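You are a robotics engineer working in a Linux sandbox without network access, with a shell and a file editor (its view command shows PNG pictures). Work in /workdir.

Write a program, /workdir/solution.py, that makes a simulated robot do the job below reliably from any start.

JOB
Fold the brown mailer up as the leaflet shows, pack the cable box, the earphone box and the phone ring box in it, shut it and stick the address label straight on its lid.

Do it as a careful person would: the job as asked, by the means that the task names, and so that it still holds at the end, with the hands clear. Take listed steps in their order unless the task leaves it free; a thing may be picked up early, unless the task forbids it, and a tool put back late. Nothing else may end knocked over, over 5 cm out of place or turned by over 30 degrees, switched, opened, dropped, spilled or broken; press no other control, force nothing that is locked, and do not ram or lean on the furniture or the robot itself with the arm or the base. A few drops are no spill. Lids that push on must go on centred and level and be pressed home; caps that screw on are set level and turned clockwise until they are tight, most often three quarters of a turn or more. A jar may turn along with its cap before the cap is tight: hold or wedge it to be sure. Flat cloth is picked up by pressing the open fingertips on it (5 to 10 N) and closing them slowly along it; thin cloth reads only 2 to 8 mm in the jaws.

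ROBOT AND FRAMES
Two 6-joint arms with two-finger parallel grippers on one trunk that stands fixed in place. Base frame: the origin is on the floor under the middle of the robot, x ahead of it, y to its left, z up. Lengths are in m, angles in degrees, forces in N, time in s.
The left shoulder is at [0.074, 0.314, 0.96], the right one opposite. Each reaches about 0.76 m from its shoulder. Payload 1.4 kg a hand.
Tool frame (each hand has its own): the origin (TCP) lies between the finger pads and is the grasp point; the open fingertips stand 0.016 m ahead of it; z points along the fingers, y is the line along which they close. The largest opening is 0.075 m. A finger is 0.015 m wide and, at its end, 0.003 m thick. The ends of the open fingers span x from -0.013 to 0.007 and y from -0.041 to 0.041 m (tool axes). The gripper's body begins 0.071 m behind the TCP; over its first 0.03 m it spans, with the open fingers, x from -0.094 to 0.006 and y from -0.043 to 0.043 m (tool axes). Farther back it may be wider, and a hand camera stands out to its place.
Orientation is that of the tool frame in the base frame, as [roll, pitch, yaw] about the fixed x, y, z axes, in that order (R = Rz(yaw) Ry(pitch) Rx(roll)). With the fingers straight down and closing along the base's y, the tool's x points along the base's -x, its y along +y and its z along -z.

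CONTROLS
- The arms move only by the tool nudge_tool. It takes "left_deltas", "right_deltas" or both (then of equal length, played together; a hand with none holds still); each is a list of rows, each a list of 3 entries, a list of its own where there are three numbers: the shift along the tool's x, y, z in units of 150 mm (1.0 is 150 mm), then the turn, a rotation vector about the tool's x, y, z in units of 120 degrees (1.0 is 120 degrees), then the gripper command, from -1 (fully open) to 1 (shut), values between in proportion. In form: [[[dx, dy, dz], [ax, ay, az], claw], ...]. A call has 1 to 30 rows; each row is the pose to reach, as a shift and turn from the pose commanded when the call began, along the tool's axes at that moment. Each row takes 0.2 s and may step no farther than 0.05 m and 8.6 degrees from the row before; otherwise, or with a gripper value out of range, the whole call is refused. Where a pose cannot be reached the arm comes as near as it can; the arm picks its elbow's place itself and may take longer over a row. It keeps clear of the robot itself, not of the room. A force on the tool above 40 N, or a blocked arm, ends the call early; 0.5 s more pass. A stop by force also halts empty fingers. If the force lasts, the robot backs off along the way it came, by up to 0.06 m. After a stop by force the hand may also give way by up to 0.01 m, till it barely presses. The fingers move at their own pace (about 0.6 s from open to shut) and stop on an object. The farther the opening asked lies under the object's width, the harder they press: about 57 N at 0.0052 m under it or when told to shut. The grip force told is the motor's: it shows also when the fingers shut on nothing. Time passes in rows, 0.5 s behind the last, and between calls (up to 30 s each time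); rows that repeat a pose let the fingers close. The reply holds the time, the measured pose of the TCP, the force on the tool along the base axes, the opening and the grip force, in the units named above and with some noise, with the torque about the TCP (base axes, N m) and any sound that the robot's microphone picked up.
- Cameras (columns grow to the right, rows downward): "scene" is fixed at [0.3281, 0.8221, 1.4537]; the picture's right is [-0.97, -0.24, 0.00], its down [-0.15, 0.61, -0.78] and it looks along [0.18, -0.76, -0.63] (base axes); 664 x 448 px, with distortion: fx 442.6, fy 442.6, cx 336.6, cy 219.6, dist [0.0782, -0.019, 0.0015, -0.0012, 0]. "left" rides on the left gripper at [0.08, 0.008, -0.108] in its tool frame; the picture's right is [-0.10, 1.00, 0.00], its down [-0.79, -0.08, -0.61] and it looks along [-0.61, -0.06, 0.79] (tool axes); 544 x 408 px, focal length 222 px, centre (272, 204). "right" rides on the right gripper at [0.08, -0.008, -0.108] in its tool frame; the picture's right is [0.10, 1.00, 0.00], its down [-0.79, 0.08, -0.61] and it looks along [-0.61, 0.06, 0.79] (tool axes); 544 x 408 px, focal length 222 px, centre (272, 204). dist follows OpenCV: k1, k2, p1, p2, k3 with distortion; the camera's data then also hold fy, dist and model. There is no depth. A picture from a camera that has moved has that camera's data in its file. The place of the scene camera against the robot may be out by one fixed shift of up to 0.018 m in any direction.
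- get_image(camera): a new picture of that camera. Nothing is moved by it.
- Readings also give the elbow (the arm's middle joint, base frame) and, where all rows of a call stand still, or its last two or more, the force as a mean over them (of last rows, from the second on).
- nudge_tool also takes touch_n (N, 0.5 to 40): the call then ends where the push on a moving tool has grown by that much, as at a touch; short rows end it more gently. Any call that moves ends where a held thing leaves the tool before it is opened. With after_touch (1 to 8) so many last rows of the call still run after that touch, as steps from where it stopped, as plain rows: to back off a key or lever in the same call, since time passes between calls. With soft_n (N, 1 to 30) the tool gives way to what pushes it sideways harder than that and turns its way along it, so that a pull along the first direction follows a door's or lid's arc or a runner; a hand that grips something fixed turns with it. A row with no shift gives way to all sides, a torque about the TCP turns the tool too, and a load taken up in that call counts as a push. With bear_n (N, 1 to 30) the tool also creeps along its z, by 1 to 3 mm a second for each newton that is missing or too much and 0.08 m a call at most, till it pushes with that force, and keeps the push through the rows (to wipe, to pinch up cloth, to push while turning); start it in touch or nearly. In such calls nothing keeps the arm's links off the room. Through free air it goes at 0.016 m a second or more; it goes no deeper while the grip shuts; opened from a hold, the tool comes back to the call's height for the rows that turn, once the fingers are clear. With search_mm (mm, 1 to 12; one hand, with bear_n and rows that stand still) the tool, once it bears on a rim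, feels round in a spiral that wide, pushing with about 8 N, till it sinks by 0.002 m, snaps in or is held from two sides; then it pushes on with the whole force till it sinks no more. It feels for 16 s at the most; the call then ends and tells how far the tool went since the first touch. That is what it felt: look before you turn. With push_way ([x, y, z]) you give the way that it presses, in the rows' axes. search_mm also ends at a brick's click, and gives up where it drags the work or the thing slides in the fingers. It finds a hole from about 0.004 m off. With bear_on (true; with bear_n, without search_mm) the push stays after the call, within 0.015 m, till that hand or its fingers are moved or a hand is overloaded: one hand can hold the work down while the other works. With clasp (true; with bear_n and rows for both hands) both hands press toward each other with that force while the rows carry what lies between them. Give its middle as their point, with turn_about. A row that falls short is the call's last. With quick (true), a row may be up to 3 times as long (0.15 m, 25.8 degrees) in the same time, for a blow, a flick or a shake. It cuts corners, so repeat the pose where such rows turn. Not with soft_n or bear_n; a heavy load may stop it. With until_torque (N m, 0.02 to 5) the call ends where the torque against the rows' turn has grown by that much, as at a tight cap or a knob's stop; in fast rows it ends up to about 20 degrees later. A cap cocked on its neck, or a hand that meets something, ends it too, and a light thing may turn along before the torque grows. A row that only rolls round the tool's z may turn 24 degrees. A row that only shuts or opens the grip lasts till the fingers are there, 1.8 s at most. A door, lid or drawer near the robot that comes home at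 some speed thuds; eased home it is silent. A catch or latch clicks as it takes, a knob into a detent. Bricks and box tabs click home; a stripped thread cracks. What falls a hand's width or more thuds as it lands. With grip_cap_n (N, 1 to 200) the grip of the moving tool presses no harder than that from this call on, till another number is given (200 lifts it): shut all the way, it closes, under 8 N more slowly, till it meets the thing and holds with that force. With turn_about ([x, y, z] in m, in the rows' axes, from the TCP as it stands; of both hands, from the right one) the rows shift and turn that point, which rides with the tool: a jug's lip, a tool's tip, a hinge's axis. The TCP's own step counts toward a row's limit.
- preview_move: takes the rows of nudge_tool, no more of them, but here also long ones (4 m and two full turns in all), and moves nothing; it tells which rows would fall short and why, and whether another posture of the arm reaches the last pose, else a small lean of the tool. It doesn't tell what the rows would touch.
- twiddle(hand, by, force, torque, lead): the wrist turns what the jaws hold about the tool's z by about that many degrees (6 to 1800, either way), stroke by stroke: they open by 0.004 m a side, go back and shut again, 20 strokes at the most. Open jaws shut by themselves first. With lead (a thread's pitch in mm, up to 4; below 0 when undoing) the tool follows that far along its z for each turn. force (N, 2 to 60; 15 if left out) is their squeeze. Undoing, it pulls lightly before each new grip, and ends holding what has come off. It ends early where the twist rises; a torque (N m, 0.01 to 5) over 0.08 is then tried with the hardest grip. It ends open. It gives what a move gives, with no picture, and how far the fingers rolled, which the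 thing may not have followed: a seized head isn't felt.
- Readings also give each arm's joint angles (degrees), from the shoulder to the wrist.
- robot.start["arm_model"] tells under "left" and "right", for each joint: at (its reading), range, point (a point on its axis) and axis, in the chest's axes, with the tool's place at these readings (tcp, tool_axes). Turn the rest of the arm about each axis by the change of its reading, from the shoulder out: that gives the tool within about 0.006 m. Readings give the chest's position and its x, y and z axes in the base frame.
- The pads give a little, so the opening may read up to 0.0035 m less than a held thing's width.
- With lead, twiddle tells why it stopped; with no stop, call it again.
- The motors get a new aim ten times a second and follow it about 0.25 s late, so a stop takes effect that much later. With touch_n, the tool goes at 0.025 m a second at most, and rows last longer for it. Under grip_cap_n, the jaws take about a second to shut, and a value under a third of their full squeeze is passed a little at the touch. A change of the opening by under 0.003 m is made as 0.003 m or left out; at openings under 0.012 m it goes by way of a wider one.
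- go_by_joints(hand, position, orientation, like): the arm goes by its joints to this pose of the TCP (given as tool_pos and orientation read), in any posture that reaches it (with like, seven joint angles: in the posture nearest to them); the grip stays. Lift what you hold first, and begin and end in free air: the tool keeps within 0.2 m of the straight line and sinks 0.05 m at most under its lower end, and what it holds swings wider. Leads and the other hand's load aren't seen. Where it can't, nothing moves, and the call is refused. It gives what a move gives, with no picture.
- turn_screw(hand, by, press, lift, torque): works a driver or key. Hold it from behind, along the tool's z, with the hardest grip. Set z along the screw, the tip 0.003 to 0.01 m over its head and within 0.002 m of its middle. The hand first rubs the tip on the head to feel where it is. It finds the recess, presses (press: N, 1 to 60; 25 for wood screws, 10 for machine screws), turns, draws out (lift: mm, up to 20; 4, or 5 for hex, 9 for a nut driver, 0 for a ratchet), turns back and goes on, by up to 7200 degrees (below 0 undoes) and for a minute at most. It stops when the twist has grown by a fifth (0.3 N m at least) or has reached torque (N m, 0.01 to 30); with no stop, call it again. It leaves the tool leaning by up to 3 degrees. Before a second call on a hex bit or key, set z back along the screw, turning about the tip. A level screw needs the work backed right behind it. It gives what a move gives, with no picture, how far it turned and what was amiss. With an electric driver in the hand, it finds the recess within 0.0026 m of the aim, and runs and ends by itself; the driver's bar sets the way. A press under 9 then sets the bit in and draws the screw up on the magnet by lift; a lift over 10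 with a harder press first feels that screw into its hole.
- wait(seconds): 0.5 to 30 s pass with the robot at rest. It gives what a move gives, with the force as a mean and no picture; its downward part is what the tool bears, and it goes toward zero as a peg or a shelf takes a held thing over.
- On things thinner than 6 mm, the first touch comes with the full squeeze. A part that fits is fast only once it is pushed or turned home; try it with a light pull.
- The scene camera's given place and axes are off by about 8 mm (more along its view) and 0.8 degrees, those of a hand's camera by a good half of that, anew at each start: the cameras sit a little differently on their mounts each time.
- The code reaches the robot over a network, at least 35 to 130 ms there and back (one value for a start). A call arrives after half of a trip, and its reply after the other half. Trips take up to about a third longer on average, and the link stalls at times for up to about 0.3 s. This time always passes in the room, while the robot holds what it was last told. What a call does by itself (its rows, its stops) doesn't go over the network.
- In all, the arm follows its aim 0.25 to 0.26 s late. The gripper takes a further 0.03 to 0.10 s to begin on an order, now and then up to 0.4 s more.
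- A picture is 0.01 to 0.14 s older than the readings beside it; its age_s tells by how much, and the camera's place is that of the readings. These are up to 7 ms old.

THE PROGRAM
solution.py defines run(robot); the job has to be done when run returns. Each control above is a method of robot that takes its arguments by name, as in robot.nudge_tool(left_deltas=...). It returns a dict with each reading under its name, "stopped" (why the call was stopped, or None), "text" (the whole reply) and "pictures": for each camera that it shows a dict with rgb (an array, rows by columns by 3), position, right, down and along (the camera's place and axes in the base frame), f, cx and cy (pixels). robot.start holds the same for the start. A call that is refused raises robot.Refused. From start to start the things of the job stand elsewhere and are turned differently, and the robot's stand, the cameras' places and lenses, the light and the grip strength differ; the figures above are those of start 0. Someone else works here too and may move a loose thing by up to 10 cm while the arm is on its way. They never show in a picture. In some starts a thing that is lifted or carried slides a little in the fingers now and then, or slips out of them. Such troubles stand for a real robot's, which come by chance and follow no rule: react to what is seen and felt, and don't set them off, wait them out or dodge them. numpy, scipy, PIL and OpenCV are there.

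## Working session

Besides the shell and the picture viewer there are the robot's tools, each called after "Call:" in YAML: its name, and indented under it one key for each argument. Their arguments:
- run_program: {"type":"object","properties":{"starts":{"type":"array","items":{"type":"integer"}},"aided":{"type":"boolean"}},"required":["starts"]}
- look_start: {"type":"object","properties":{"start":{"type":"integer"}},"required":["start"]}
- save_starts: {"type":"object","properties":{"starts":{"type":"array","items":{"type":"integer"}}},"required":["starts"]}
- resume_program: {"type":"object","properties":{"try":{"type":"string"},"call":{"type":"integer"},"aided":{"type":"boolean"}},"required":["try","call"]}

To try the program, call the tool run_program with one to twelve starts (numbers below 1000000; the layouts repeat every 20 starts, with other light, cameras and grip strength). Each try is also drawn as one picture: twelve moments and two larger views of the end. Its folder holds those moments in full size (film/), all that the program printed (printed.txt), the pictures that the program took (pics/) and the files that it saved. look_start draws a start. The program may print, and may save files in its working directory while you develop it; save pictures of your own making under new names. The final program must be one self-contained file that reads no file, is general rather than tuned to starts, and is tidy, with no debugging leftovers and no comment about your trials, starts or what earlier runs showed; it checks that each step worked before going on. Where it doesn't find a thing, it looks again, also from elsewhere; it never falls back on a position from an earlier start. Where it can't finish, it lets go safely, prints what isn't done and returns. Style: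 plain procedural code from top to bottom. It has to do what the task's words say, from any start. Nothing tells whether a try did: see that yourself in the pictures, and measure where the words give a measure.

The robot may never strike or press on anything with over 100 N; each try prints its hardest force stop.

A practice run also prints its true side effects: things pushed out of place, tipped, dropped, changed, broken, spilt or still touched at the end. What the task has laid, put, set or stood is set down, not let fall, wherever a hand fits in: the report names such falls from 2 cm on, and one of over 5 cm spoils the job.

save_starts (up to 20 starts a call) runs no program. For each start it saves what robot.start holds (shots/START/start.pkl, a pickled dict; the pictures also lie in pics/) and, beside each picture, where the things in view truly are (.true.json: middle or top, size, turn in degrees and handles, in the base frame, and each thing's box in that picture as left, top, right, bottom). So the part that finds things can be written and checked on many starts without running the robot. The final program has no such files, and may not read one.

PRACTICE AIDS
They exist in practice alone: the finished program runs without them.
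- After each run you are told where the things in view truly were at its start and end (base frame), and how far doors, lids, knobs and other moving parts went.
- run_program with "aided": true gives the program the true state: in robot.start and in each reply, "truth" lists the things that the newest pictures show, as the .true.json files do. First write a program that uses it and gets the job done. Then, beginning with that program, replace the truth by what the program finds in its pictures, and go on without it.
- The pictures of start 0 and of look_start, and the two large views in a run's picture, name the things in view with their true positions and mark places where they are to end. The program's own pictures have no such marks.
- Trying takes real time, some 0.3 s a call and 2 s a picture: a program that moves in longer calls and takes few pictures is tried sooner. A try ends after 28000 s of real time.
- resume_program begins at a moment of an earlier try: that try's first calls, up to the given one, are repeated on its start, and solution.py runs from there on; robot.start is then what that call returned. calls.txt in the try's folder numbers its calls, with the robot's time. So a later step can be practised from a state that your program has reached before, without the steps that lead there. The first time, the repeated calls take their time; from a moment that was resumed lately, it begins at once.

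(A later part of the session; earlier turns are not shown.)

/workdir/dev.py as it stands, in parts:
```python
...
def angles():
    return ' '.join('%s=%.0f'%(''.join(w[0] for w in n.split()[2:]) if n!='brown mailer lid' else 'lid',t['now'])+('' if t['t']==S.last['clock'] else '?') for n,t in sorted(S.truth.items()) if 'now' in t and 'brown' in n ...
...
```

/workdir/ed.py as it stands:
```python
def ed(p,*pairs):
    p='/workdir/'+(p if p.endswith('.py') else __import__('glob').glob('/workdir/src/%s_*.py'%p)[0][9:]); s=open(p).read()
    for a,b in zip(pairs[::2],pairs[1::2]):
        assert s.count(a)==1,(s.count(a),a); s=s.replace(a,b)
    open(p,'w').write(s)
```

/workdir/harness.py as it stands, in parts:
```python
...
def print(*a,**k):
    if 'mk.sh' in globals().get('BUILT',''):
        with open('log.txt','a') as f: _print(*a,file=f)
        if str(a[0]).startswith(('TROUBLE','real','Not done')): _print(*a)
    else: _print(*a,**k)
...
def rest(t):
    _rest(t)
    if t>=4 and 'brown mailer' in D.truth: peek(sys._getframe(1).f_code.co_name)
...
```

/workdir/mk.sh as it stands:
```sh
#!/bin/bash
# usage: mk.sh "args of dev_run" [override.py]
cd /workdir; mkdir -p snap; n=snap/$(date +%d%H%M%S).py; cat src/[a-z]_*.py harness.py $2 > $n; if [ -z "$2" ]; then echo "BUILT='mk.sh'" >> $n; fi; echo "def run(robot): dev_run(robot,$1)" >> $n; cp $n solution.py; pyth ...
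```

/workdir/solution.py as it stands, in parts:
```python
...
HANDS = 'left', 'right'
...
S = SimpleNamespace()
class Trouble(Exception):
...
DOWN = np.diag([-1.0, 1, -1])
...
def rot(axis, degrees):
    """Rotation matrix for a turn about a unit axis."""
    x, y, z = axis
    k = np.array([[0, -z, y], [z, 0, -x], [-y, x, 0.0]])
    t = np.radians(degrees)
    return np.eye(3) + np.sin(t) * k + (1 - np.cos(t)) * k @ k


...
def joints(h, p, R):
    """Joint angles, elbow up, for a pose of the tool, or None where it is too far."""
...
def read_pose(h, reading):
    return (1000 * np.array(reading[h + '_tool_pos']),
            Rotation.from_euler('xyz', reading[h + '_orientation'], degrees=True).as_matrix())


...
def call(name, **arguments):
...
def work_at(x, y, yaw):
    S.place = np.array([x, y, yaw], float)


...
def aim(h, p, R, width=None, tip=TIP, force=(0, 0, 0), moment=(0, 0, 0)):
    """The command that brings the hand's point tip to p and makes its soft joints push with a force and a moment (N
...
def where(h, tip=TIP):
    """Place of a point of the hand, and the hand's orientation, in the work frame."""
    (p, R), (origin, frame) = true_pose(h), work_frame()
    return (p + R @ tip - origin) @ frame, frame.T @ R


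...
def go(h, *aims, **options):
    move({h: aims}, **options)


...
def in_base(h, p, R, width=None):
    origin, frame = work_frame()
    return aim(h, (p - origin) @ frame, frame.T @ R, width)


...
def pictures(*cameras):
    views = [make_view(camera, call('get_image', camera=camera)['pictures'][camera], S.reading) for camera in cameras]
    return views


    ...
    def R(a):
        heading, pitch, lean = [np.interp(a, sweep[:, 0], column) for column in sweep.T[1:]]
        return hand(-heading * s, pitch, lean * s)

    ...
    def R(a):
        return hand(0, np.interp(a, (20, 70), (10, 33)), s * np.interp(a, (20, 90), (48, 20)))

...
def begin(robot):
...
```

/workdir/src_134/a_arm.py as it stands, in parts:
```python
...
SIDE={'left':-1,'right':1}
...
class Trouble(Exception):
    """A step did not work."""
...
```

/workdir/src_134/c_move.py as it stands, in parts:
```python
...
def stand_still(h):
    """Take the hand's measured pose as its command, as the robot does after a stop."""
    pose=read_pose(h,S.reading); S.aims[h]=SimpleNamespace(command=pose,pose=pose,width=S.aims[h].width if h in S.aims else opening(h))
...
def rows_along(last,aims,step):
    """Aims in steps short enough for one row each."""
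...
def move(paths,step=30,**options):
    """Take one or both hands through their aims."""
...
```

```bash
cd /workdir; cat > x4.py <<'E'
def run(robot):
    begin(robot); work_at(403,-70,-96); h='left'
    def show(tag):
        for k in HANDS: print(tag,k,'read-cmd',(read_pose(k,S.reading)[0]-S.aims[k].command[0]).round(1),(joints(k,*read_pose(k,S.reading))-joints(k,*S.aims[k].command)).round(1),'q',joints(k,*S.aims[k].command).round(),S.reading[k+'_ft_force'])
    rest(1); show('rest'); p,R=where(h)
    go(h,*[aim(h,p,R,40)]*2,grip_cap_n=200); show('open')
    go(h,aim(h,p-60*R[:,2],R),aim(h,(-90,-38,110),R),aim(h,(-180,-38,160),R),step=20); show('out'); pictures('scene')
    go(h,in_base(h,(340,330,960),rot(Z,-30)@DOWN)); show('near park')
    r=call('go_by_joints',hand=h,position=[.27,.33,.984],orientation=Rotation.from_matrix(rot(Z,-30)@DOWN).as_euler('xyz',degrees=True).tolist(),like=S.reading['left_joint angles']); print(r['text'][:900])
    S.aims[h]=in_base(h,(270,330,984),rot(Z,-30)@DOWN,40); show('by joints')
    go(h,in_base(h,(340,330,960),rot(Z,-30)@DOWN)); show('near park')
    go(h,in_base(h,(270,330,984),rot(Z,-30)@DOWN)); show('park')
E
cat src/[a-z]_*.py harness.py x4.py > solution.py
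```

```text
(no output)
```

Call:
resume_program:
  try: "135_start618"
  call: 366
  aided: true

```text
start 618: the program ran to its end; ended at 400 s after 13 calls; force stops 1, the hardest at 40 N; side effects: ob box front is still touched; picture: runs/137_start618/film.png
truly, at the start (base frame, m): brown mailer middle [0.229, -0.068, 0.751], turned -92.0 degrees; cable box middle [0.383, 0.415, 0.762], turned 9.0 degrees; brown mailer inside top [0.233, -0.068, 0.753], turned -92.0 degrees; earphone box middle [0.391, 0.338, 0.762], turned 1.0 degrees; phone ring box middle [0.399, 0.26, 0.762], turned 12.0 degrees; address label middle [0.361, -0.365, 0.825], turned -90.0 degrees; brown mailer back wall middle [0.309, -0.07, 0.751], turned to -0.0 degrees (shut 90.0, open 0.0); brown mailer left back ear middle [0.31, 0.038, 0.751], turned to 0.0 degrees (shut 90.0, open 0.0); brown mailer left outer wall middle [0.232, 0.05, 0.751], turned to -0.0 degrees (shut 90.0, open 0.0); picking tray middle [0.391, 0.338, 0.757], turned 6.0 degrees; brown mailer lid middle [0.388, -0.072, 0.751], turned to -0.0 degrees (shut 90.0, open 0.0); brown mailer front wall middle [0.148, -0.065, 0.751], turned to -0.0 degrees (shut 90.0, open 0.0); brown mailer right back ear middle [0.305, -0.177, 0.751], turned to 0.0 degrees (shut 90.0, open 0.0); brown mailer right outer wall middle [0.225, -0.185, 0.751], turned to -0.0 degrees (shut 90.0, open 0.0); brown mailer left wall top middle [0.233, 0.082, 0.751], turned to -0.0 degrees (shut 90.0, open 0.0); brown mailer left lid wing middle [0.391, 0.026, 0.751], turned to 0.0 degrees (shut 90.0, open 0.0)
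truly, at the end (base frame, m): brown mailer middle [0.406, -0.07, 0.753], turned -96.0 degrees; brown mailer inside top [0.41, -0.07, 0.754], turned -96.0 degrees; earphone box middle [0.391, 0.338, 0.762], turned 1.0 degrees; phone ring box middle [0.399, 0.26, 0.762], turned 12.0 degrees; brown mailer front wall middle [0.354, -0.064, 0.782], turned to 87.5 degrees (shut 90.0, open 0.0); brown mailer right front ear middle [0.343, -0.171, 0.78], turned to 0.0 degrees (shut 90.0, open 0.0); brown mailer right outer wall middle [0.394, -0.186, 0.752], turned to 0.7 degrees (shut 90.0, open 0.0); brown mailer back wall middle [0.461, -0.076, 0.781], turned to 83.5 degrees (shut 90.0, open 0.0); brown mailer right wall top middle [0.39, -0.219, 0.752], turned to 0.1 degrees (shut 90.0, open 0.0); brown mailer right back ear middle [0.464, -0.179, 0.777], turned to -39.9 degrees (shut 90.0, open 0.0); brown mailer right lid wing middle [0.46, -0.175, 0.859], turned to 0.1 degrees (shut 90.0, open 0.0); brown mailer lid middle [0.47, -0.077, 0.859], turned to 0.5 degrees (shut 90.0, open 0.0); brown mailer left front ear middle [0.386, 0.018, 0.783], turned to 89.4 degrees (shut 90.0, open 0.0); brown mailer right inner wall middle [0.387, -0.25, 0.752], turned to 0.1 degrees (shut 90.0, open 0.0); brown mailer left inner wall middle [0.417, 0.026, 0.815], turned to 62.9 degrees (shut 90.0, open 0.0); brown mailer left back ear middle [0.448, 0.012, 0.783], turned to 87.6 degrees (shut 90.0, open 0.0)
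truly, parts that move: brown mailer back wall turns from 90 (shut) to 0 (open) degrees: -0 at the start, -0 to 83.5 on the way, 83.5 at the end; brown mailer left back ear turns from 90 (shut) to 0 (open) degrees: 0 at the start, 0 to 89.4 on the way, 87.6 at the end; brown mailer left outer wall turns from 90 (shut) to 0 (open) degrees: -0 at the start, -0 to 89.5 on the way, 88.6 at the end; brown mailer lid turns from 90 (shut) to 0 (open) degrees: -0 at the start, -0 to 0.5 on the way, 0.5 at the end; brown mailer front wall turns from 90 (shut) to 0 (open) degrees: -0 at the start, -0 to 87.5 on the way, 87.5 at the end; brown mailer right back ear turns from 90 (shut) to 0 (open) degrees: 0 at the start, -39.9 to 0 on the way, -39.9 at the end; brown mailer right outer wall turns from 90 (shut) to 0 (open) degrees: -0 at the start, -0 to 0.7 on the way, 0.7 at the end; brown mailer left wall top turns from 90 (shut) to 0 (open) degrees: -0 at the start, -0 to 70.7 on the way, 46.2 at the end
rest left read-cmd [-0.7  0.5 -0.2] [-0.   0.  -0.1  0.4 -0.1 -0. ] q [ 43.  39. 104.  16. 109.  31.] [0.7, -1.1, -0.8]
rest right read-cmd [-0.4  0.5 -0.1] [ 0.1  0.1 -0.1  0.1 -0.1 -0.1] q [ 25.  14. 136.   3.  59. -55.] [-0.6, -0.5, 0.8]
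open left read-cmd [-1.8 -0.5  1.5] [ 0.1 -0.2 -0.2  0.7 -0.2 -0.3] q [ 42.  39. 104.  17. 109.  30.] [-0.2, -0.8, -0.7]
open right read-cmd [-0.4  0.5 -0.1] [ 0.1  0.   0.  -0.   0.   0. ] q [ 25.  14. 136.   3.  59. -55.] [0.3, -0.1, 0.2]
out left read-cmd [-1.1 -1.6  3.7] [ 0.5  1.2 -2.6  3.1  0.3 -0.4] q [ 35.  10. 108.  40. 106.  23.] [0.1, -1.7, 0.0]
out right read-cmd [-0.4  0.8  0.4] [ 0.1 -0.  -0.1  0.2 -0.  -0. ] q [ 25.  14. 136.   3.  59. -55.] [0.8, 0.5, 2.6]
near park left read-cmd [ 0.9 -1.  10.3] [ 1.1  1.5 -3.8  3.8  1.5  0.3] q [ -1.  10.  95.  75.  90. -31.] [-1.6, -1.4, -0.3]
near park right read-cmd [-0.4  0.8  0.4] [ 0.1 -0.  -0.1  0.2 -0.  -0. ] q [ 25.  14. 136.   3.  59. -55.] [-0.3, 0.6, 1.0]
clock: 397.7
left_tool_pos: [0.2727, 0.3304, 0.9846]
left_orientation: [179.4, 0.0, 150.0]
left_ft_force: [1.7, 0.7, 0.9]
left_moment: [-0.01, 0.03, 0.05]
left_gripper_width: 0.0394
left_finger_force: 0.1
left_joint angles: [-1.6, -4.9, 0.0, 108.3, 76.3, 90.5, -31.6]
left_elbow: [0.057, 0.3001, 1.2229]
right_tool_pos: [0.3483, -0.1053, 0.8148]
right_orientation: [-171.8, 39.8, -89.4]
right_ft_force: [0.3, 0.0, 1.0]
right_moment: [-0.07, -0.05, 0.02]
right_gripper_width: 0.0023
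right_finger_force: 59.6
right_joint angles: [24.8, 13.9, 0.0, 135.8, 3.2, 58.7, -55.1]
right_elbow: [0.136, -0.265, 1.2158]
chest position: [0.0001, 0.0, 0.9599]
chest axes: [[1.0, 0.0, 0.0], [0.0, 1.0, 0.0], [0.0, 0.0, 1.0]]
stops so far: 1, the hardest at 40 N
by joints left read-cmd [  2.7   0.4 -15.4] [ 0.3  0.2  3.3 -3.8  0.5  0.3] q [ -2.  -5. 105.  80.  90. -32.] [1.7, 0.7, 0.9]
by joints right read-cmd [-0.5  0.9  0.4] [ 0.2 -0.1 -0.   0.   0.   0.1] q [ 25.  14. 136.   3.  59. -55.] [0.3, 0.0, 1.0]
near park left read-cmd [ -3.8   1.2 -16.7] [-0.  -0.3  4.3 -3.6  0.4 -0. ] q [ -1.  10.  95.  75.  90. -31.] [-2.8, -0.5, 0.1]
near park right read-cmd [-0.3  0.6  0.4] [ 0.1 -0.1 -0.   0.1  0.   0. ] q [ 25.  14. 136.   3.  59. -55.] [-0.6, 0.0, 1.3]
park left read-cmd [  2.3   0.4 -16.1] [ 0.2 -0.1  3.7 -4.1  0.4  0.2] q [ -2.  -5. 105.  80.  90. -32.] [0.2, 0.5, -0.9]
park right read-cmd [-0.3  0.8  0.4] [ 0.1 -0.  -0.1  0.1  0.   0.1] q [ 25.  14. 136.   3.  59. -55.] [0.6, -1.0, 1.4]
```

```bash
cd /workdir; cp snap/final_d.py solution.py; cat runs/137_start618/printed.txt | cut -c1-200
```

```text
rest left read-cmd [-0.7  0.5 -0.2] [-0.   0.  -0.1  0.4 -0.1 -0. ] q [ 43.  39. 104.  16. 109.  31.] [0.7, -1.1, -0.8]
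rest right read-cmd [-0.4  0.5 -0.1] [ 0.1  0.1 -0.1  0.1 -0.1 -0.1] q [ 25.  14. 136.   3.  59. -55.] [-0.6, -0.5, 0.8]
open left read-cmd [-1.8 -0.5  1.5] [ 0.1 -0.2 -0.2  0.7 -0.2 -0.3] q [ 42.  39. 104.  17. 109.  30.] [-0.2, -0.8, -0.7]
open right read-cmd [-0.4  0.5 -0.1] [ 0.1  0.   0.  -0.   0.   0. ] q [ 25.  14. 136.   3.  59. -55.] [0.3, -0.1, 0.2]
out left read-cmd [-1.1 -1.6  3.7] [ 0.5  1.2 -2.6  3.1  0.3 -0.4] q [ 35.  10. 108.  40. 106.  23.] [0.1, -1.7, 0.0]
out right read-cmd [-0.4  0.8  0.4] [ 0.1 -0.  -0.1  0.2 -0.  -0. ] q [ 25.  14. 136.   3.  59. -55.] [0.8, 0.5, 2.6]
near park left read-cmd [ 0.9 -1.  10.3] [ 1.1  1.5 -3.8  3.8  1.5  0.3] q [ -1.  10.  95.  75.  90. -31.] [-1.6, -1.4, -0.3]
near park right read-cmd [-0.4  0.8  0.4] [ 0.1 -0.  -0.1  0.2 -0.  -0. ] q [ 25.  14. 136.   3.  59. -55.] [-0.3, 0.6, 1.0]
clock: 397.7
left_tool_pos: [0.2727, 0.3304, 0.9846]
left_orientation: [179.4, 0.0, 150.0]
left_ft_force: [1.7, 0.7, 0.9]
left_moment: [-0.01, 0.03, 0.05]
left_gripper_width: 0.0394
left_finger_force: 0.1
left_joint angles: [-1.6, -4.9, 0.0, 108.3, 76.3, 90.5, -31.6]
left_elbow: [0.057, 0.3001, 1.2229]
right_tool_pos: [0.3483, -0.1053, 0.8148]
right_orientation: [-171.8, 39.8, -89.4]
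right_ft_force: [0.3, 0.0, 1.0]
right_moment: [-0.07, -0.05, 0.02]
right_gripper_width: 0.0023
right_finger_force: 59.6
right_joint angles: [24.8, 13.9, 0.0, 135.8, 3.2, 58.7, -55.1]
right_elbow: [0.136, -0.265, 1.2158]
chest position: [0.0001, 0.0, 0.9599]
chest axes: [[1.0, 0.0, 0.0], [0.0, 1.0, 0.0], [0.0, 0.0, 1.0]]
stops so far: 1, the hardest at 40 N
by joints left read-cmd [  2.7   0.4 -15.4] [ 0.3  0.2  3.3 -3.8  0.5  0.3] q [ -2.  -5. 105.  80.  90. -32.] [1.7, 0.7, 0.9]
by joints right read-cmd [-0.5  0.9  0.4] [ 0.2 -0.1 -0.   0.   0.   0.1] q [ 25.  14. 136.   3.  59. -55.] [0.3, 0.0, 1.0]
near park left read-cmd [ -3.8   1.2 -16.7] [-0.  -0.3  4.3 -3.6  0.4 -0. ] q [ -1.  10.  95.  75.  90. -31.] [-2.8, -0.5, 0.1]
near park right read-cmd [-0.3  0.6  0.4] [ 0.1 -0.1 -0.   0.1  0.   0. ] q [ 25.  14. 136.   3.  59. -55.] [-0.6, 0.0, 1.3]
park left read-cmd [  2.3   0.4 -16.1] [ 0.2 -0.1  3.7 -4.1  0.4  0.2] q [ -2.  -5. 105.  80.  90. -32.] [0.2, 0.5, -0.9]
park right read-cmd [-0.3  0.8  0.4] [ 0.1 -0.  -0.1  0.1  0.   0.1] q [ 25.  14. 136.   3.  59. -55.] [0.6, -1.0, 1.4]
```

```bash
cd /workdir; cmp solution.py snap/final_d.py && echo clean; grep -h "   stop " runs/{08,09,10,11,12,13}*/printed.txt runs/{08,09,10,11,12,13}*/log.txt 2>/dev/null | cut -c1-100 | sed 's/row [0-9]*/row N/' | sort | uniq -c | sort -rn | head; grep -h -B3 -A3 "   stop .*left the\|   stop .*held" runs/{10,11,12,13}*/printed.txt runs/{10,11,12,13}*/log.txt 2>/dev/null | cut -c1-130 | head -60; grep -h "sync" runs/{08,09,10,11,12,13}*/*.txt | sort | uniq -c | sort -rn | head -60 | cut -c1-70 | paste - - -; grep -n "go_by_joints" src/*.py
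```

```text
clean
    187    stop stopped in row N (right hand): the held thing left the tool; the comma
    114    stop stopped in row N (left hand): the held thing left the tool; the comman
     28    stop stopped in row N (right hand): the held thing left the tool; the comm
     25    stop stopped in row N (left hand): the held thing left the tool; the comma
      4    stop stopped (left hand): the force on the tool passed its limit at 40 N (t
      2    stop stopped in row N (left hand): the force on the tool passed its limit a
      1    stop stopped in row N (right hand): the force on the tool passed its limit 
      1    stop stopped in row N (right hand): the arm was blocked (arm near the robo
  0 roll_side 169/3 [382 148 -91] e [6 0 0] front=89(+1) back=89(-1) lbe=89(+1) lfe=89(+1) lo=90(+1) lt=89(-4) li=90(+6) rfe=101(+
   pk lifted front=89 back=88 rbe=102 rfe=101 ro=90 rt=86 ri=11 [82. -9. 52.] w65.8/1
   pk down front=89 back=88 rbe=109 rfe=101 ro=91 rt=94 ri=13 [72. -9. 50.] w40.6/0
   stop stopped in row 3 (right hand): the held thing left the tool; the comma
   stop stopped in row 6 (right hand): the held thing left the tool; the comma
   pk down front=89 back=91 rbe=99 rfe=97 ro=91 rt=99 ri=30 [74. -8. 43.] w31.8/1
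   pk down front=89 back=89 rbe=96 rfe=95 ro=91 rt=99 ri=46 [73. -8. 35.] w29.0/1
   pk seat 23 front=89 back=92 rbe=94 rfe=94 ro=90 rt=99 ri=59 [76. -8. 30.] w23.1/0
--
   pk seat 18 front=89 back=90 rbe=94 rfe=93 ro=90 rt=96 ri=64 [78. -9. 31.] w20.6/27
   pk seat 13.5 front=89 back=90 rbe=94 rfe=93 ro=90 rt=90 ri=72 [79. -9. 31.] w19.2/46
   pk lean 0 front=89 back=90 rbe=94 rfe=93 ro=90 rt=89 ri=73 [ 77. -10.  32.] w19.2/45
   stop stopped in row 2 (right hand): the held thing left the tool; the comma
   pk lean 6 front=89 back=92 rbe=89 rfe=90 ro=90 rt=72 ri=103 [82. -8. 32.] w11.9/7
   pk lean 12 front=89 back=92 rbe=89 rfe=89 ro=89 rt=71 ri=103 [81. -8. 32.] w13.6/14
   pk lean 18 front=89 back=90 rbe=89 rfe=89 ro=89 rt=62 ri=107 [81. -8. 33.] w16.1/23
   stop stopped in row 3 (right hand): the held thing left the tool; the comma
   pk lean 0 front=89 back=90 rbe=90 rfe=90 ro=90 rt=72 ri=102 [81. -9. 32.] w13.6/3
   heard click
   stop stopped in row 3 (right hand): the held thing left the tool; the comma
   pk seat 9.5 front=89 back=89 rbe=90 rfe=90 ro=90 rt=81 ri=100 [84. -8. 24.] w9.5/3
   pk end front=89 back=91 rbe=90 rfe=90 ro=90 rt=80 ri=99 [ 78. -16.  87.] w39.5/0
TROUBLE 13 end ['roll_side', 'seat_tabs']
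--
resumed /workdir/st/n_486.70_-0_0.pkl
== 13 roll_side right call 423 t 488
  0 roll_side 170/4 [382 148 -91] e [6 0 0] front=89(+1) back=89(-1) lbe=89(+1) lo=90(+1) lt=89(-4) li=90(+5) rfe=101(+3) 
   stop stopped in row 9 (right hand): the held thing left the tool; the comma
  1 roll_side 77/1 [383 149 -90] e [ 6  0 -1] rbe=90(-6) rfe=90(-0) ro=52(+3) rt=57(-7) ri=53(+6) 
== 13 sprung call 460 t 515
   pk at front=89 back=91 rbe=90 rfe=90 ro=52 rt=57 ri=53 [100.  -4.  52.] w66.1/0
--
   pk wall 90 front=89 back=91 rbe=90 rfe=90 ro=80 rt=57 ri=53 [73. -7. 67.] w66.1/0
   pk down front=89 back=91 rbe=90 rfe=91 ro=78 rt=46 ri=77 [ 77. -12.  46.] w40.9/1
   pk down front=89 back=91 rbe=90 rfe=92 ro=82 rt=16 ri=112 [ 77. -12.  45.] w32.5/10
   stop stopped in row 3 (right hand): the held thing left the tool; the comma
   pk down front=89 back=88 rbe=90 rfe=90 ro=89 rt=61 ri=102 [ 81. -17.  21.] w28.3/0
   pk seat front=89 back=90 rbe=90 rfe=90 ro=89 rt=64 ri=106 [ 84. -17.  21.] w23.4/0
   pk seat front=89 back=90 rbe=90 rfe=90 ro=90 rt=66 ri=107 [ 85. -16.  18.] w18.5/0
--
== 13 roll_side right call 461 t 516
  0 roll_side 79/1 [383 149 -90] e [ 6  1 -1] front=89(+1) back=91(-3) lo=90(+1) lt=89(-4) li=90(+6) rbe=90(-8) rfe=90(-2) ro=52(+
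   pk right_side lo=90 lt=89 li=90 ro=90 rt=57 ri=53
   stop stopped in row 16 (right hand): the held thing left the tool; the comm
   pk pinch_side lo=90 lt=89 li=90 ro=89 rt=76 ri=91
   heard click
   stop stopped in row 2 (right hand): the held thing left the tool; the comma
   pinch 9.5 9.5 7 [ 84. -15.  18.]
   pk seat_tabs lo=90 lt=89 li=90 ro=90 rt=80 ri=100
  4 roll_side 85/0 [384 150 -90] e [ 5  0 -1] rbe=90(+0) ro=90(+1) rt=80(+4) ri=100(-4) 
--
== 13 roll_side right call 715 t 681
  0 roll_side 76/0 [382 148 -91] e [6 0 0] front=89(+1) back=88(-0) lo=90(+1) lt=89(-4) li=90(+6) rbe=90(-5) rfe=90(+2) ro=52(+1) 
   pk right_side lo=90 lt=89 li=90 ro=90 rt=20 ri=76
   stop stopped in row 17 (right hand): the held thing left the tool; the comm
   pk pinch_side lo=90 lt=89 li=90 ro=89 rt=45 ri=117
   stop stopped in row 2 (right hand): the held thing left the tool; the comma
   pinch 9.5 9.1 4 [ 84. -13.  15.]
   pinch 9.5 9.1 4 [ 85. -14.  11.]
   pinch 9.5 9.5 4 [ 85. -16.   8.]
      2    sync [-1. -0. -1.] [ 1. -1.  0.]	      1    sync [3. 1. 2.] [ 1. -1. -0.]	      1    sync [2. 3. 1.] [1. 0. 0.]
      1    sync [2. 1. 1.] [-2. -1. -1.]	      1    sync [2. 1. 1.] [ 1. -1. -1.]	      1    sync [2. 0. 3.] [ 1.  1. -0.]
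      1    sync [1. 4. 2.] [0. 0. 1.]	      1    sync [1. 2. 1.] [-1. -0.  1.]	      1    sync [1. 2. 1.] [-0. -1.  2.]
      1    sync [1. 2. 0.] [-1.  0.  3.]	      1    sync [1. 2. 0.] [ 0. -3. -1.]	      1    sync [1. 1. 2.] [-2. -0.  1.]
      1    sync [1. 1. 2.] [-1. -1.  0.]	      1    sync [1. 1. 2.] [-1. -0. -0.]	      1    sync [1. 1. 2.] [-0. -1.  0.]
      1    sync [1. 1. 2.] [-0. -0. -1.]	      1    sync [1. 1. 1.] [ 0.  1. -1.]	      1    sync [1. 1. 0.] [ 1. -1. -1.]
      1    sync [1. 0. 2.] [-1. -2. -1.]	      1    sync [1. 0. 2.] [ 0. -0.  1.]	      1    sync [1. 0. 1.] [ 1. -3.  1.]
      1    sync [1. 0. 0.] [-1.  0.  1.]	      1    sync [1. 0. 0.] [-0. -1.  0.]	      1    sync [0. 2. 1.] [1. 0. 0.]
      1    sync [0. 1. 3.] [ 0. -1.  2.]	      1    sync [0. 1. 1.] [-0. -1.  0.]	      1    sync [0. 1. 0.] [-2. -2. -2.]
      1    sync [0. 1. 0.] [-2. -0.  1.]	      1    sync [0. 1. 0.] [-2. -0.  0.]	      1    sync [0. 1. 0.] [-2.  0. -8.]
      1    sync [-4. -2. -2.] [ 0. -1.  1.]	      1    sync [-4. -2.  2.] [ 1. -1. -3.]	      1    sync [-3. -2. -1.] [-1. -0. -0.]
      1    sync [-3. -2. -1.] [-1.  0. -0.]	      1    sync [-3. -0. -1.] [-1. -0. -1.]	      1    sync [-3.  1. -4.] [-1. -0. -0.]
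      1    sync [-3.  1.  2.] [-1. -2. -3.]	      1    sync [-3.  1.  2.] [-0. -1.  2.]	      1    sync [-2. -3.  1.] [-1.  0.  1.]
      1    sync [-2. -2.  1.] [ 0. -0. -0.]	      1    sync [-2. -1. -0.] [-1. -1.  1.]	      1    sync [-2. -0. -1.] [ 1. -1.  2.]
      1    sync [-2.  2.  3.] [-0. -2. -2.]	      1    sync [-2.  2.  1.] [-2. -1.  1.]	      1    sync [-2.  2.  1.] [-1.  0.  1.]
      1    sync [-2.  1. -1.] [-2. -1. -1.]	      1    sync [-2.  1. -1.] [ 2. -2.  3.]	      1    sync [-2.  1.  2.] [-0. -1.  1.]
      1    sync [-2.  1.  1.] [ 1. -1.  0.]	      1    sync [-2.  0. -2.] [ 0. -2. -1.]	      1    sync [-2.  0. -1.] [ 0. -1.  1.]
      1    sync [-2.  0. -1.] [ 0. -0.  1.]	      1    sync [-16.  -3.  14.] [-3. -0.  1.]	      1    sync [-14.  -7.  11.] [-3. -0.  2.]
      1    sync [-14.  -3.  11.] [-2.  1.  2.]	      1    sync [-12.  -4.   6.] [ 2. -0.  2.]	      1    sync [-12.  -4.   5.] [0. 0. 0.]
      1    sync [-12.  -4.   5.] [ 1. -0.  1.]	      1    sync [-1. -2.  1.] [0. 0. 0.]	      1    sync [-1. -1.  2.] [-3. -0.  1.]
```

```bash
cd /workdir; python3 - <<'E'
from ed import ed
ed('c',"""def rest(seconds):
    stopped=call('wait',seconds=seconds)['stopped']
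    if stopped:
        for h in HANDS: stand_still(h)
        raise Trouble('a hand gave way: %s'%stopped)
""","""def require_unstopped(reply):
    if reply['stopped']:
        for h in HANDS: stand_still(h)
        raise Trouble('a hand gave way: %s'%reply['stopped'])
def rest(seconds): require_unstopped(call('wait',seconds=seconds))
""",
"""    \"\"\"Take the hand's measured pose as its command, as the robot does after a stop.\"\"\"
    pose=read_pose(h,S.reading); S.aims""","""    \"\"\"Take the hand's measured pose as its command, as the robot does after a stop; the two may differ a little.\"\"\"
    pose=read_pose(h,S.reading); S.adrift.add(h); S.aims""",
"def park(*hands,width=None): move({h:[in_base(h,(270,-330*SIDE[h],984),rot(Z,30*SIDE[h])@DOWN,width)] for h in hands},step=45)",
"""def go_by_joints(h,goal):
    \"\"\"A move through free air after which the hand's command is known exactly.\"\"\"
    p,R=goal.command; angles=Rotation.from_matrix(R).as_euler('xyz',degrees=True)
    require_unstopped(call('go_by_joints',hand=h,position=(p/1000).tolist(),orientation=angles.tolist(),like=S.reading[h+'_joint angles']))
    S.aims[h]=goal; S.adrift.discard(h)
def park(*hands,width=None):
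    goals={h:[in_base(h,(270,-330*SIDE[h],984),rot(Z,30*SIDE[h])@DOWN,width)] for h in hands}
    if S.adrift&set(hands):
        rows={h:rows_along(S.aims[h],goals[h],45) for h in hands}; move({h:rows[h][:-2] for h in hands},step=46)
        for h in hands: go_by_joints(h,rows[h][-1])
    move(goals,step=45)""")
ed('i',"aims={},clicked","aims={},adrift=set(),clicked",
'''    """Let go of the mailer and take both hands away from it."""
    for h in HANDS[::-1]:''','''    """Let go of the mailer and take both hands away from it, a hand that holds it last."""
    for h in sorted(HANDS[::-1],key=lambda h:h in S.grips):''')
E
cat > x5.py <<'E'
# a stop in the middle of the pinch, on each side
HIT=set(); _go=go
def go(h,*aims,**options):
    f=sys._getframe(1); _go(h,*aims,**options)
    if f.f_code.co_name=='seat_tabs' and f.f_locals.get('width')==18 and h not in HIT:
        HIT.add(h)
        for k in HANDS: stand_still(k)
        raise Trouble('forced')
_gbj=go_by_joints
def go_by_joints(h,goal):
    _gbj(h,goal); print('   by joints',h,(read_pose(h,S.reading)[0]-goal.command[0]).round(1),S.reading[h+'_joint angles'],'t %.0f'%S.reading['clock'])
E
./mk.sh 17,True x5.py; grep -n "park(" src/*.py | cut -c1-170
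```

```text
src/c_move.py:121:def park(*hands,width=None):
src/f_walls.py:4:    park(*HANDS,width=75); views=pictures(*CAMERAS)
src/f_walls.py:14:    park(*HANDS)
src/f_walls.py:22:    park(*HANDS); look()
src/f_walls.py:62:    require((abs(S.place-goal)<(15,15,6)).all(),'the mailer does not lie square'); park(*HANDS)
src/f_walls.py:68:    if(abs(S.place-goal)>(14,20,6)).any(): park(OTHER[h]); take_wall(h); carry(h,goal)
src/f_walls.py:69:    free_wall(h); park(*HANDS); look()
src/f_walls.py:75:    if flat or is_shut(): park(*HANDS); slide(goal)
src/f_walls.py:116:    go(h,*[under_flap(a,0) for a in(115,90,62)],step=25); p,R=where(h); go(h,aim(h,p+70*X,R)); unpin('left'); park('left')
src/f_walls.py:178:    if h=='right': park(h); carry('left',clear_place((385,378),range(0,190,10),(-90,-100),{},lambda:side_aims(h)))
src/f_walls.py:188:    park(h); steady(o,front)
src/g_pack.py:154:    go('right',*way,step=35); look(); views=pictures('right','scene'); go('right',way[0],step=35); park('right')
src/h_lid.py:138:    park('right'); go(o,aim(o,(-60,0,140),finger),step=25); look(); origin,frame=work_frame(); wanted=np.r_[(origin+frame@LABEL_SPOT)[:2],S.place[2],59]
src/h_lid.py:142:    require(is_shut(),'the lid does not stay shut'); park(*HANDS)
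src/i_run.py:22:    park(*HANDS)
src/i_run.py:45:            go(h,*[SimpleNamespace(**vars(goal)|{'width':width}) for goal in(way[-1],*way[::-1])],step=15); park(h)
```

Call:
run_program:
  starts: [618,501]
  aided: true

```text
start 618: the program ran to its end; ended at 831 s after 843 calls; force stops 0; side effects: parcel flat was pushed out of place; picture: runs/138_start618/film.png
truly, at the start (base frame, m): brown mailer middle [0.229, -0.068, 0.751], turned -92.0 degrees; cable box middle [0.383, 0.415, 0.762], turned 9.0 degrees; brown mailer inside top [0.233, -0.068, 0.753], turned -92.0 degrees; earphone box middle [0.391, 0.338, 0.762], turned 1.0 degrees; phone ring box middle [0.399, 0.26, 0.762], turned 12.0 degrees; address label middle [0.361, -0.365, 0.825], turned -90.0 degrees; brown mailer back wall middle [0.309, -0.07, 0.751], turned to -0.0 degrees (shut 90.0, open 0.0); brown mailer left back ear middle [0.31, 0.038, 0.751], turned to 0.0 degrees (shut 90.0, open 0.0); brown mailer left outer wall middle [0.232, 0.05, 0.751], turned to -0.0 degrees (shut 90.0, open 0.0); picking tray middle [0.391, 0.338, 0.757], turned 6.0 degrees; brown mailer lid middle [0.388, -0.072, 0.751], turned to -0.0 degrees (shut 90.0, open 0.0); brown mailer front wall middle [0.148, -0.065, 0.751], turned to -0.0 degrees (shut 90.0, open 0.0); brown mailer right back ear middle [0.305, -0.177, 0.751], turned to 0.0 degrees (shut 90.0, open 0.0); brown mailer right outer wall middle [0.225, -0.185, 0.751], turned to -0.0 degrees (shut 90.0, open 0.0); brown mailer left wall top middle [0.233, 0.082, 0.751], turned to -0.0 degrees (shut 90.0, open 0.0); brown mailer left lid wing middle [0.391, 0.026, 0.751], turned to 0.0 degrees (shut 90.0, open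 0.0)
truly, at the end (base frame, m): brown mailer middle [0.382, -0.051, 0.751], turned -86.0 degrees; cable box middle [0.381, -0.012, 0.761], turned 3.0 degrees; brown mailer inside top [0.386, -0.05, 0.753], turned -86.0 degrees; earphone box middle [0.412, -0.072, 0.761], turned -85.0 degrees; phone ring box middle [0.371, -0.073, 0.761], turned 95.0 degrees; address label middle [0.361, -0.365, 0.825], turned -90.0 degrees; brown mailer left lid wing middle [0.427, 0.051, 0.86], turned to 0.1 degrees (shut 90.0, open 0.0); brown mailer left wall top middle [0.376, 0.034, 0.81], turned to 89.5 degrees (shut 90.0, open 0.0); brown mailer left outer wall middle [0.376, 0.038, 0.781], turned to 89.5 degrees (shut 90.0, open 0.0); brown mailer left inner wall middle [0.376, 0.031, 0.781], turned to 89.8 degrees (shut 90.0, open 0.0); picking tray middle [0.391, 0.338, 0.757], turned 6.0 degrees; brown mailer tuck flap middle [0.435, -0.047, 0.935], turned to 0.9 degrees (shut 90.0, open 0.0); brown mailer lid middle [0.434, -0.047, 0.859], turned to -0.8 degrees (shut 90.0, open 0.0); label feeder middle [0.405, -0.365, 0.787], turned -90.0 degrees; brown mailer front wall middle [0.331, -0.054, 0.78], turned to 90.3 degrees (shut 90.0, open 0.0); brown mailer back wall middle [0.433, -0.047, 0.781], turned to 90.0 degrees (shut 90.0, open 0.0)
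truly, parts that move: brown mailer back wall turns from 90 (shut) to 0 (open) degrees: -0 at the start, -0 to 161.7 on the way, 90 at the end; brown mailer left back ear turns from 90 (shut) to 0 (open) degrees: 0 at the start, -43.3 to 172 on the way, 89.4 at the end; brown mailer left outer wall turns from 90 (shut) to 0 (open) degrees: -0 at the start, -3.6 to 90.4 on the way, 89.5 at the end; brown mailer lid turns from 90 (shut) to 0 (open) degrees: -0 at the start, -1.9 to 11.6 on the way, -0.8 at the end; brown mailer front wall turns from 90 (shut) to 0 (open) degrees: -0 at the start, -0 to 98.1 on the way, 90.3 at the end; brown mailer right back ear turns from 90 (shut) to 0 (open) degrees: 0 at the start, -75.9 to 172 on the way, 89.4 at the end; brown mailer right outer wall turns from 90 (shut) to 0 (open) degrees: -0 at the start, -0 to 90.8 on the way, 89.5 at the end; brown mailer left wall top turns from 90 (shut) to 0 (open) degrees: -0 at the start, -0.2 to 90.5 on the way, 89.5 at the end
joints left [ 0.  -0.4 -0.6] [-4.6, -4.5, 0.0, 104.8, 85.7, 90.3, -32.6] t 630
   by joints right [-0.5 -0.8 -0.2] [2.7, -5.9, 0.0, 105.4, 76.2, 91.7, -33.7] t 631
   sync [-0.  1.  1.] [0. 1. 0.]
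  55  147/4 [373  85 -86] e [ 11 -18  -3] ro=51(+2) rt=55(-13) ri=39(+18) 
  56 take_wall 130/4 [373  85 -86] e [ 10 -18  -4] back=90(-2) rfe=91(+1) 
  57 roll_side 88/3 [372  84 -86] e [ 10 -17  -4] rbe=91(-81) 
   stop stopped in row 2 (right hand): the held thing left the tool; the comma
   stop stopped in row 2 (right hand): the held thing left the tool; the comma
   pinch 9.5 9.6 2 [ 81. -12.  17.]
   heard click
   pinch 9.5 9.6 2 [ 81. -12.  13.]
  58 roll_side 77/6 [372  84 -86] e [ 11 -17  -4] rbe=90(+0) ro=90(+1) rt=80(+4) ri=99(-5) 
  59 roll_side 109/3 [370  81 -87] e [ 10 -16  -4] rt=86(+2) ri=94(+2) 
== 14 ready_box call 687 t 700
   by joints right [ 0.2  1.  -2.3] [2.1, -5.5, 0.0, 105.0, 76.3, 90.8, -33.8] t 703
  60 carry 90/0 [382 -51 -86] e [  2 -17  -3] 
   by joints left [-0.1 -0.9 -1.3] [-4.4, -4.5, 0.0, 104.8, 85.3, 89.9, -32.3] t 714
   by joints right [1.5 1.2 0.3] [2.4, -5.6, 0.0, 105.0, 76.5, 91.2, -33.8] t 715
== 15 pack cable box call 711 t 718
  62 cable box 30/0 [406 399   6   4   0   0] e [ 23 -16  -3] z 4 tilt 0 
   way cable box (1, -1, 29, 0) margin 60 room 31
  63 cable box 28/0 [415 398   5   4   0   0] e [ 32 -17  -4] z 4 tilt 0 
  65 held  12/3 [-0.1  1.9  1.6]
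  67 cable box 14/2 [391 -29   0   3] e [ 10 -17  -3] z 3 tilt 0 
== 16 pack earphone box call 751 t 748
  68 earphone box 14/9 [660 441 240   4   0   0] e [269 103  59] z 4 tilt 0 
   way earphone box None margin -99 None
   way earphone box None margin -99 None
   slide earphone box [-503.4  285.8   21.1] [-503.4  315.8   21.1] (20, 40) [49. 48. 49. 19. 18. 20.]
  69 earphone box 28/0 [418 319 179   5   0   0] e [ 27 -19  -2] z 4 tilt 0 
   way earphone box (0, -1, 27, 7) margin 40 room 42
  70 earphone box 24/0 [417 322 178   5   0   0] e [ 26 -16  -3] z 4 tilt 0 
  72 held  15/0 [1.6 2.5 3.7]
  74 earphone box 16/0 [412 -91 -90   3] e [  2 -19  -4] z 3 tilt 0 
== 17 pack phone ring box call 805 t 800
  75 phone ring box 41/0 [420 242   8   4   0   0] e [ 21 -18  -4] z 4 tilt 0 
   way phone ring box (0, -1, 24, 3) margin 68 room 47
  76 phone ring box 22/0 [420 239   9   4   0   0] e [ 21 -21  -3] z 4 tilt 0 
  78 held  12/0 [ 1.4 -0.8 -1.1]
  80 phone ring box 11/0 [373 -90 -89   3] e [  2 -17  -4] z 3 tilt 0 
== 18 end call 843 t 831
real 1607 s, began 22:40:48

start 501: the program ran to its end; ended at 804 s after 731 calls; force stops 0; side effects: none; picture: runs/138_start501/film.png
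truly, at the start (base frame, m): brown mailer middle [0.418, 0.043, 0.751], turned -58.0 degrees; cable box middle [0.438, 0.452, 0.762], turned -22.0 degrees; brown mailer inside top [0.422, 0.045, 0.753], turned -58.0 degrees; earphone box middle [0.406, 0.381, 0.762], turned -30.0 degrees; phone ring box middle [0.373, 0.31, 0.762], turned -19.0 degrees; address label middle [0.454, -0.355, 0.825], turned -88.0 degrees; label feeder middle [0.498, -0.354, 0.787], turned -88.0 degrees; picking tray middle [0.406, 0.381, 0.757], turned -25.0 degrees; brown mailer right front ear middle [0.408, -0.09, 0.751], turned to -0.0 degrees (shut 90.0, open 0.0); brown mailer right inner wall middle [0.514, -0.111, 0.751], turned to -0.0 degrees (shut 90.0, open 0.0); brown mailer left inner wall middle [0.323, 0.197, 0.751], turned to -0.0 degrees (shut 90.0, open 0.0); brown mailer right wall top middle [0.497, -0.085, 0.751], turned to -0.0 degrees (shut 90.0, open 0.0); brown mailer right outer wall middle [0.48, -0.057, 0.751], turned to -0.0 degrees (shut 90.0, open 0.0); brown mailer left wall top middle [0.339, 0.17, 0.751], turned to -0.0 degrees (shut 90.0, open 0.0)
truly, at the end (base frame, m): brown mailer middle [0.39, 0.128, 0.751], turned -99.0 degrees; cable box middle [0.438, 0.453, 0.762], turned -22.0 degrees; brown mailer inside top [0.394, 0.127, 0.753], turned -99.0 degrees; earphone box middle [0.406, 0.382, 0.762], turned -30.0 degrees; phone ring box middle [0.374, 0.311, 0.762], turned -19.0 degrees; address label middle [0.454, -0.355, 0.825], turned -88.0 degrees; brown mailer left wall top middle [0.404, 0.212, 0.81], turned to 86.7 degrees (shut 90.0, open 0.0); brown mailer left lid wing middle [0.457, 0.216, 0.86], turned to -1.4 degrees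 (shut 90.0, open 0.0); brown mailer tuck flap middle [0.439, 0.12, 0.935], turned to 1.4 degrees (shut 90.0, open 0.0); brown mailer left outer wall middle [0.404, 0.215, 0.781], turned to 89.5 degrees (shut 90.0, open 0.0); brown mailer left inner wall middle [0.403, 0.208, 0.782], turned to 92.6 degrees (shut 90.0, open 0.0); picking tray middle [0.406, 0.382, 0.757], turned -25.0 degrees; brown mailer front wall middle [0.339, 0.137, 0.78], turned to 89.2 degrees (shut 90.0, open 0.0); brown mailer lid middle [0.44, 0.12, 0.859], turned to -0.1 degrees (shut 90.0, open 0.0); label feeder middle [0.498, -0.354, 0.787], turned -88.0 degrees; brown mailer back wall middle [0.44, 0.12, 0.781], turned to 90.4 degrees (shut 90.0, open 0.0)
truly, parts that move: brown mailer right front ear turns from 90 (shut) to 0 (open) degrees: -0 at the start, -1.4 to 171.8 on the way, 89.8 at the end; brown mailer right inner wall turns from 90 (shut) to 0 (open) degrees: -0 at the start, -0 to 70.9 on the way, 34.7 at the end; brown mailer left inner wall turns from 90 (shut) to 0 (open) degrees: -0 at the start, -0 to 109 on the way, 92.6 at the end; brown mailer right wall top turns from 90 (shut) to 0 (open) degrees: -0 at the start, -0 to 98.5 on the way, 55.7 at the end; brown mailer right outer wall turns from 90 (shut) to 0 (open) degrees: -0 at the start, -0.5 to 90.3 on the way, 50.9 at the end; brown mailer left wall top turns from 90 (shut) to 0 (open) degrees: -0 at the start, -0.2 to 87.8 on the way, 86.7 at the end; brown mailer left outer wall turns from 90 (shut) to 0 (open) degrees: -0 at the start, -3.8 to 90.9 on the way, 89.5 at the end; brown mailer left back ear turns from 90 (shut) to 0 (open) degrees: 0 at the start, -44.2 to 172 on the way, 89.5 at the end
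, 'go:1358']
   peek 62 snag [387 146 -90] z751 tilt 0 rbe=90 rfe=90 ro=90 rt=91 ri=71
   by joints left [-0.7 -0.2 -0.7] [-2.8, -5.6, 0.0, 106.1, 81.6, 88.6, -34.9] t 714
   by joints right [ 0.2 -0.7 -1.4] [-0.2, -4.9, 0.0, 105.0, 80.0, 91.5, -28.3] t 715
   sync [0. 0. 1.] [-1.  1.  1.]
  63  162/4 [386 146 -90] e [ 8 -7  0] front=89(+31) back=91(-2) ri=35(+2) 
  64 take_wall 109/19 [389 127 -98] e [10 -8  0] tilt=10(-8) rfe=90(+8) 
roll_side, try 2: left hand would fall short: row 1, 2 (row 1: joint 4 at its end (1 is at the shoulder); short by 0.005 m and 1.0 degrees; another posture of the arm reaches the last pose).
   snag ['roll_side:867', 'steady:797', 'take_wall:629', 'go:1354']
   peek 65 snag [389 127 -98] z761 tilt 10 front=89
The left hand did not get clear: left hand would fall short: row 5 (row 5: joint 4 at its end (1 is at the shoulder); short by 0.016 m and 0.0 degrees; another posture of the arm reaches the last pose).
   sync [-3.  2.  1.] [-2.  1.  0.]
   put back [ 398.  122. -100.] [385. 140. -90.]
roll_side, try 3: left hand would fall short: row 9, 10 (row 9: joint 4 at its end (1 is at the shoulder); short by 0.011 m and 3.0 degrees; no clear posture reaches the last pose from here; it does with the tool turned by [11.0, -11.0, 0.0] degrees about the base axes).
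   snag ['put_back:712', 'shift_box:704', 'take_wall:628', 'go:1354']
   peek 67 snag [390 128 -99] z751 tilt 0 front=89
   sync [-2.  1. -2.] [-2. -0. -0.]
   put back [ 398.  122. -100.] [385. 140. -90.]
roll_side, try 4: left hand would fall short: row 9, 10, 11 (row 9: joint 4 at its end (1 is at the shoulder); short by 0.009 m and 3.0 degrees; no clear posture reaches the last pose from here; it does with the tool turned by [11.0, -11.0, 0.0] degrees about the base axes).
   snag ['put_back:712', 'shift_box:704', 'take_wall:628', 'go:1354']
   peek 69 snag [390 128 -99] z751 tilt 0 front=89
   sync [-2.  1. -1.] [-1. -0.  1.]
   put back [ 398.  122. -100.] [385. 140. -90.]
roll_side, try 5: left hand would fall short: row 10 (row 10: joint 4 at its end (1 is at the shoulder); short by 0.006 m and 2.0 degrees; no clear posture reaches the last pose from here; it does with the tool turned by [13.0, -3.0, -7.0] degrees about the base axes).
   snag ['put_back:712', 'shift_box:704', 'take_wall:628', 'go:1354']
   peek 71 snag [390 128 -99] z751 tilt 0 front=89
TROUBLE 13 roll_side did not work ['attempt']
   sync [-1.  1. -0.] [-0. -1.  1.]
real 1555 s, began 22:40:48
```

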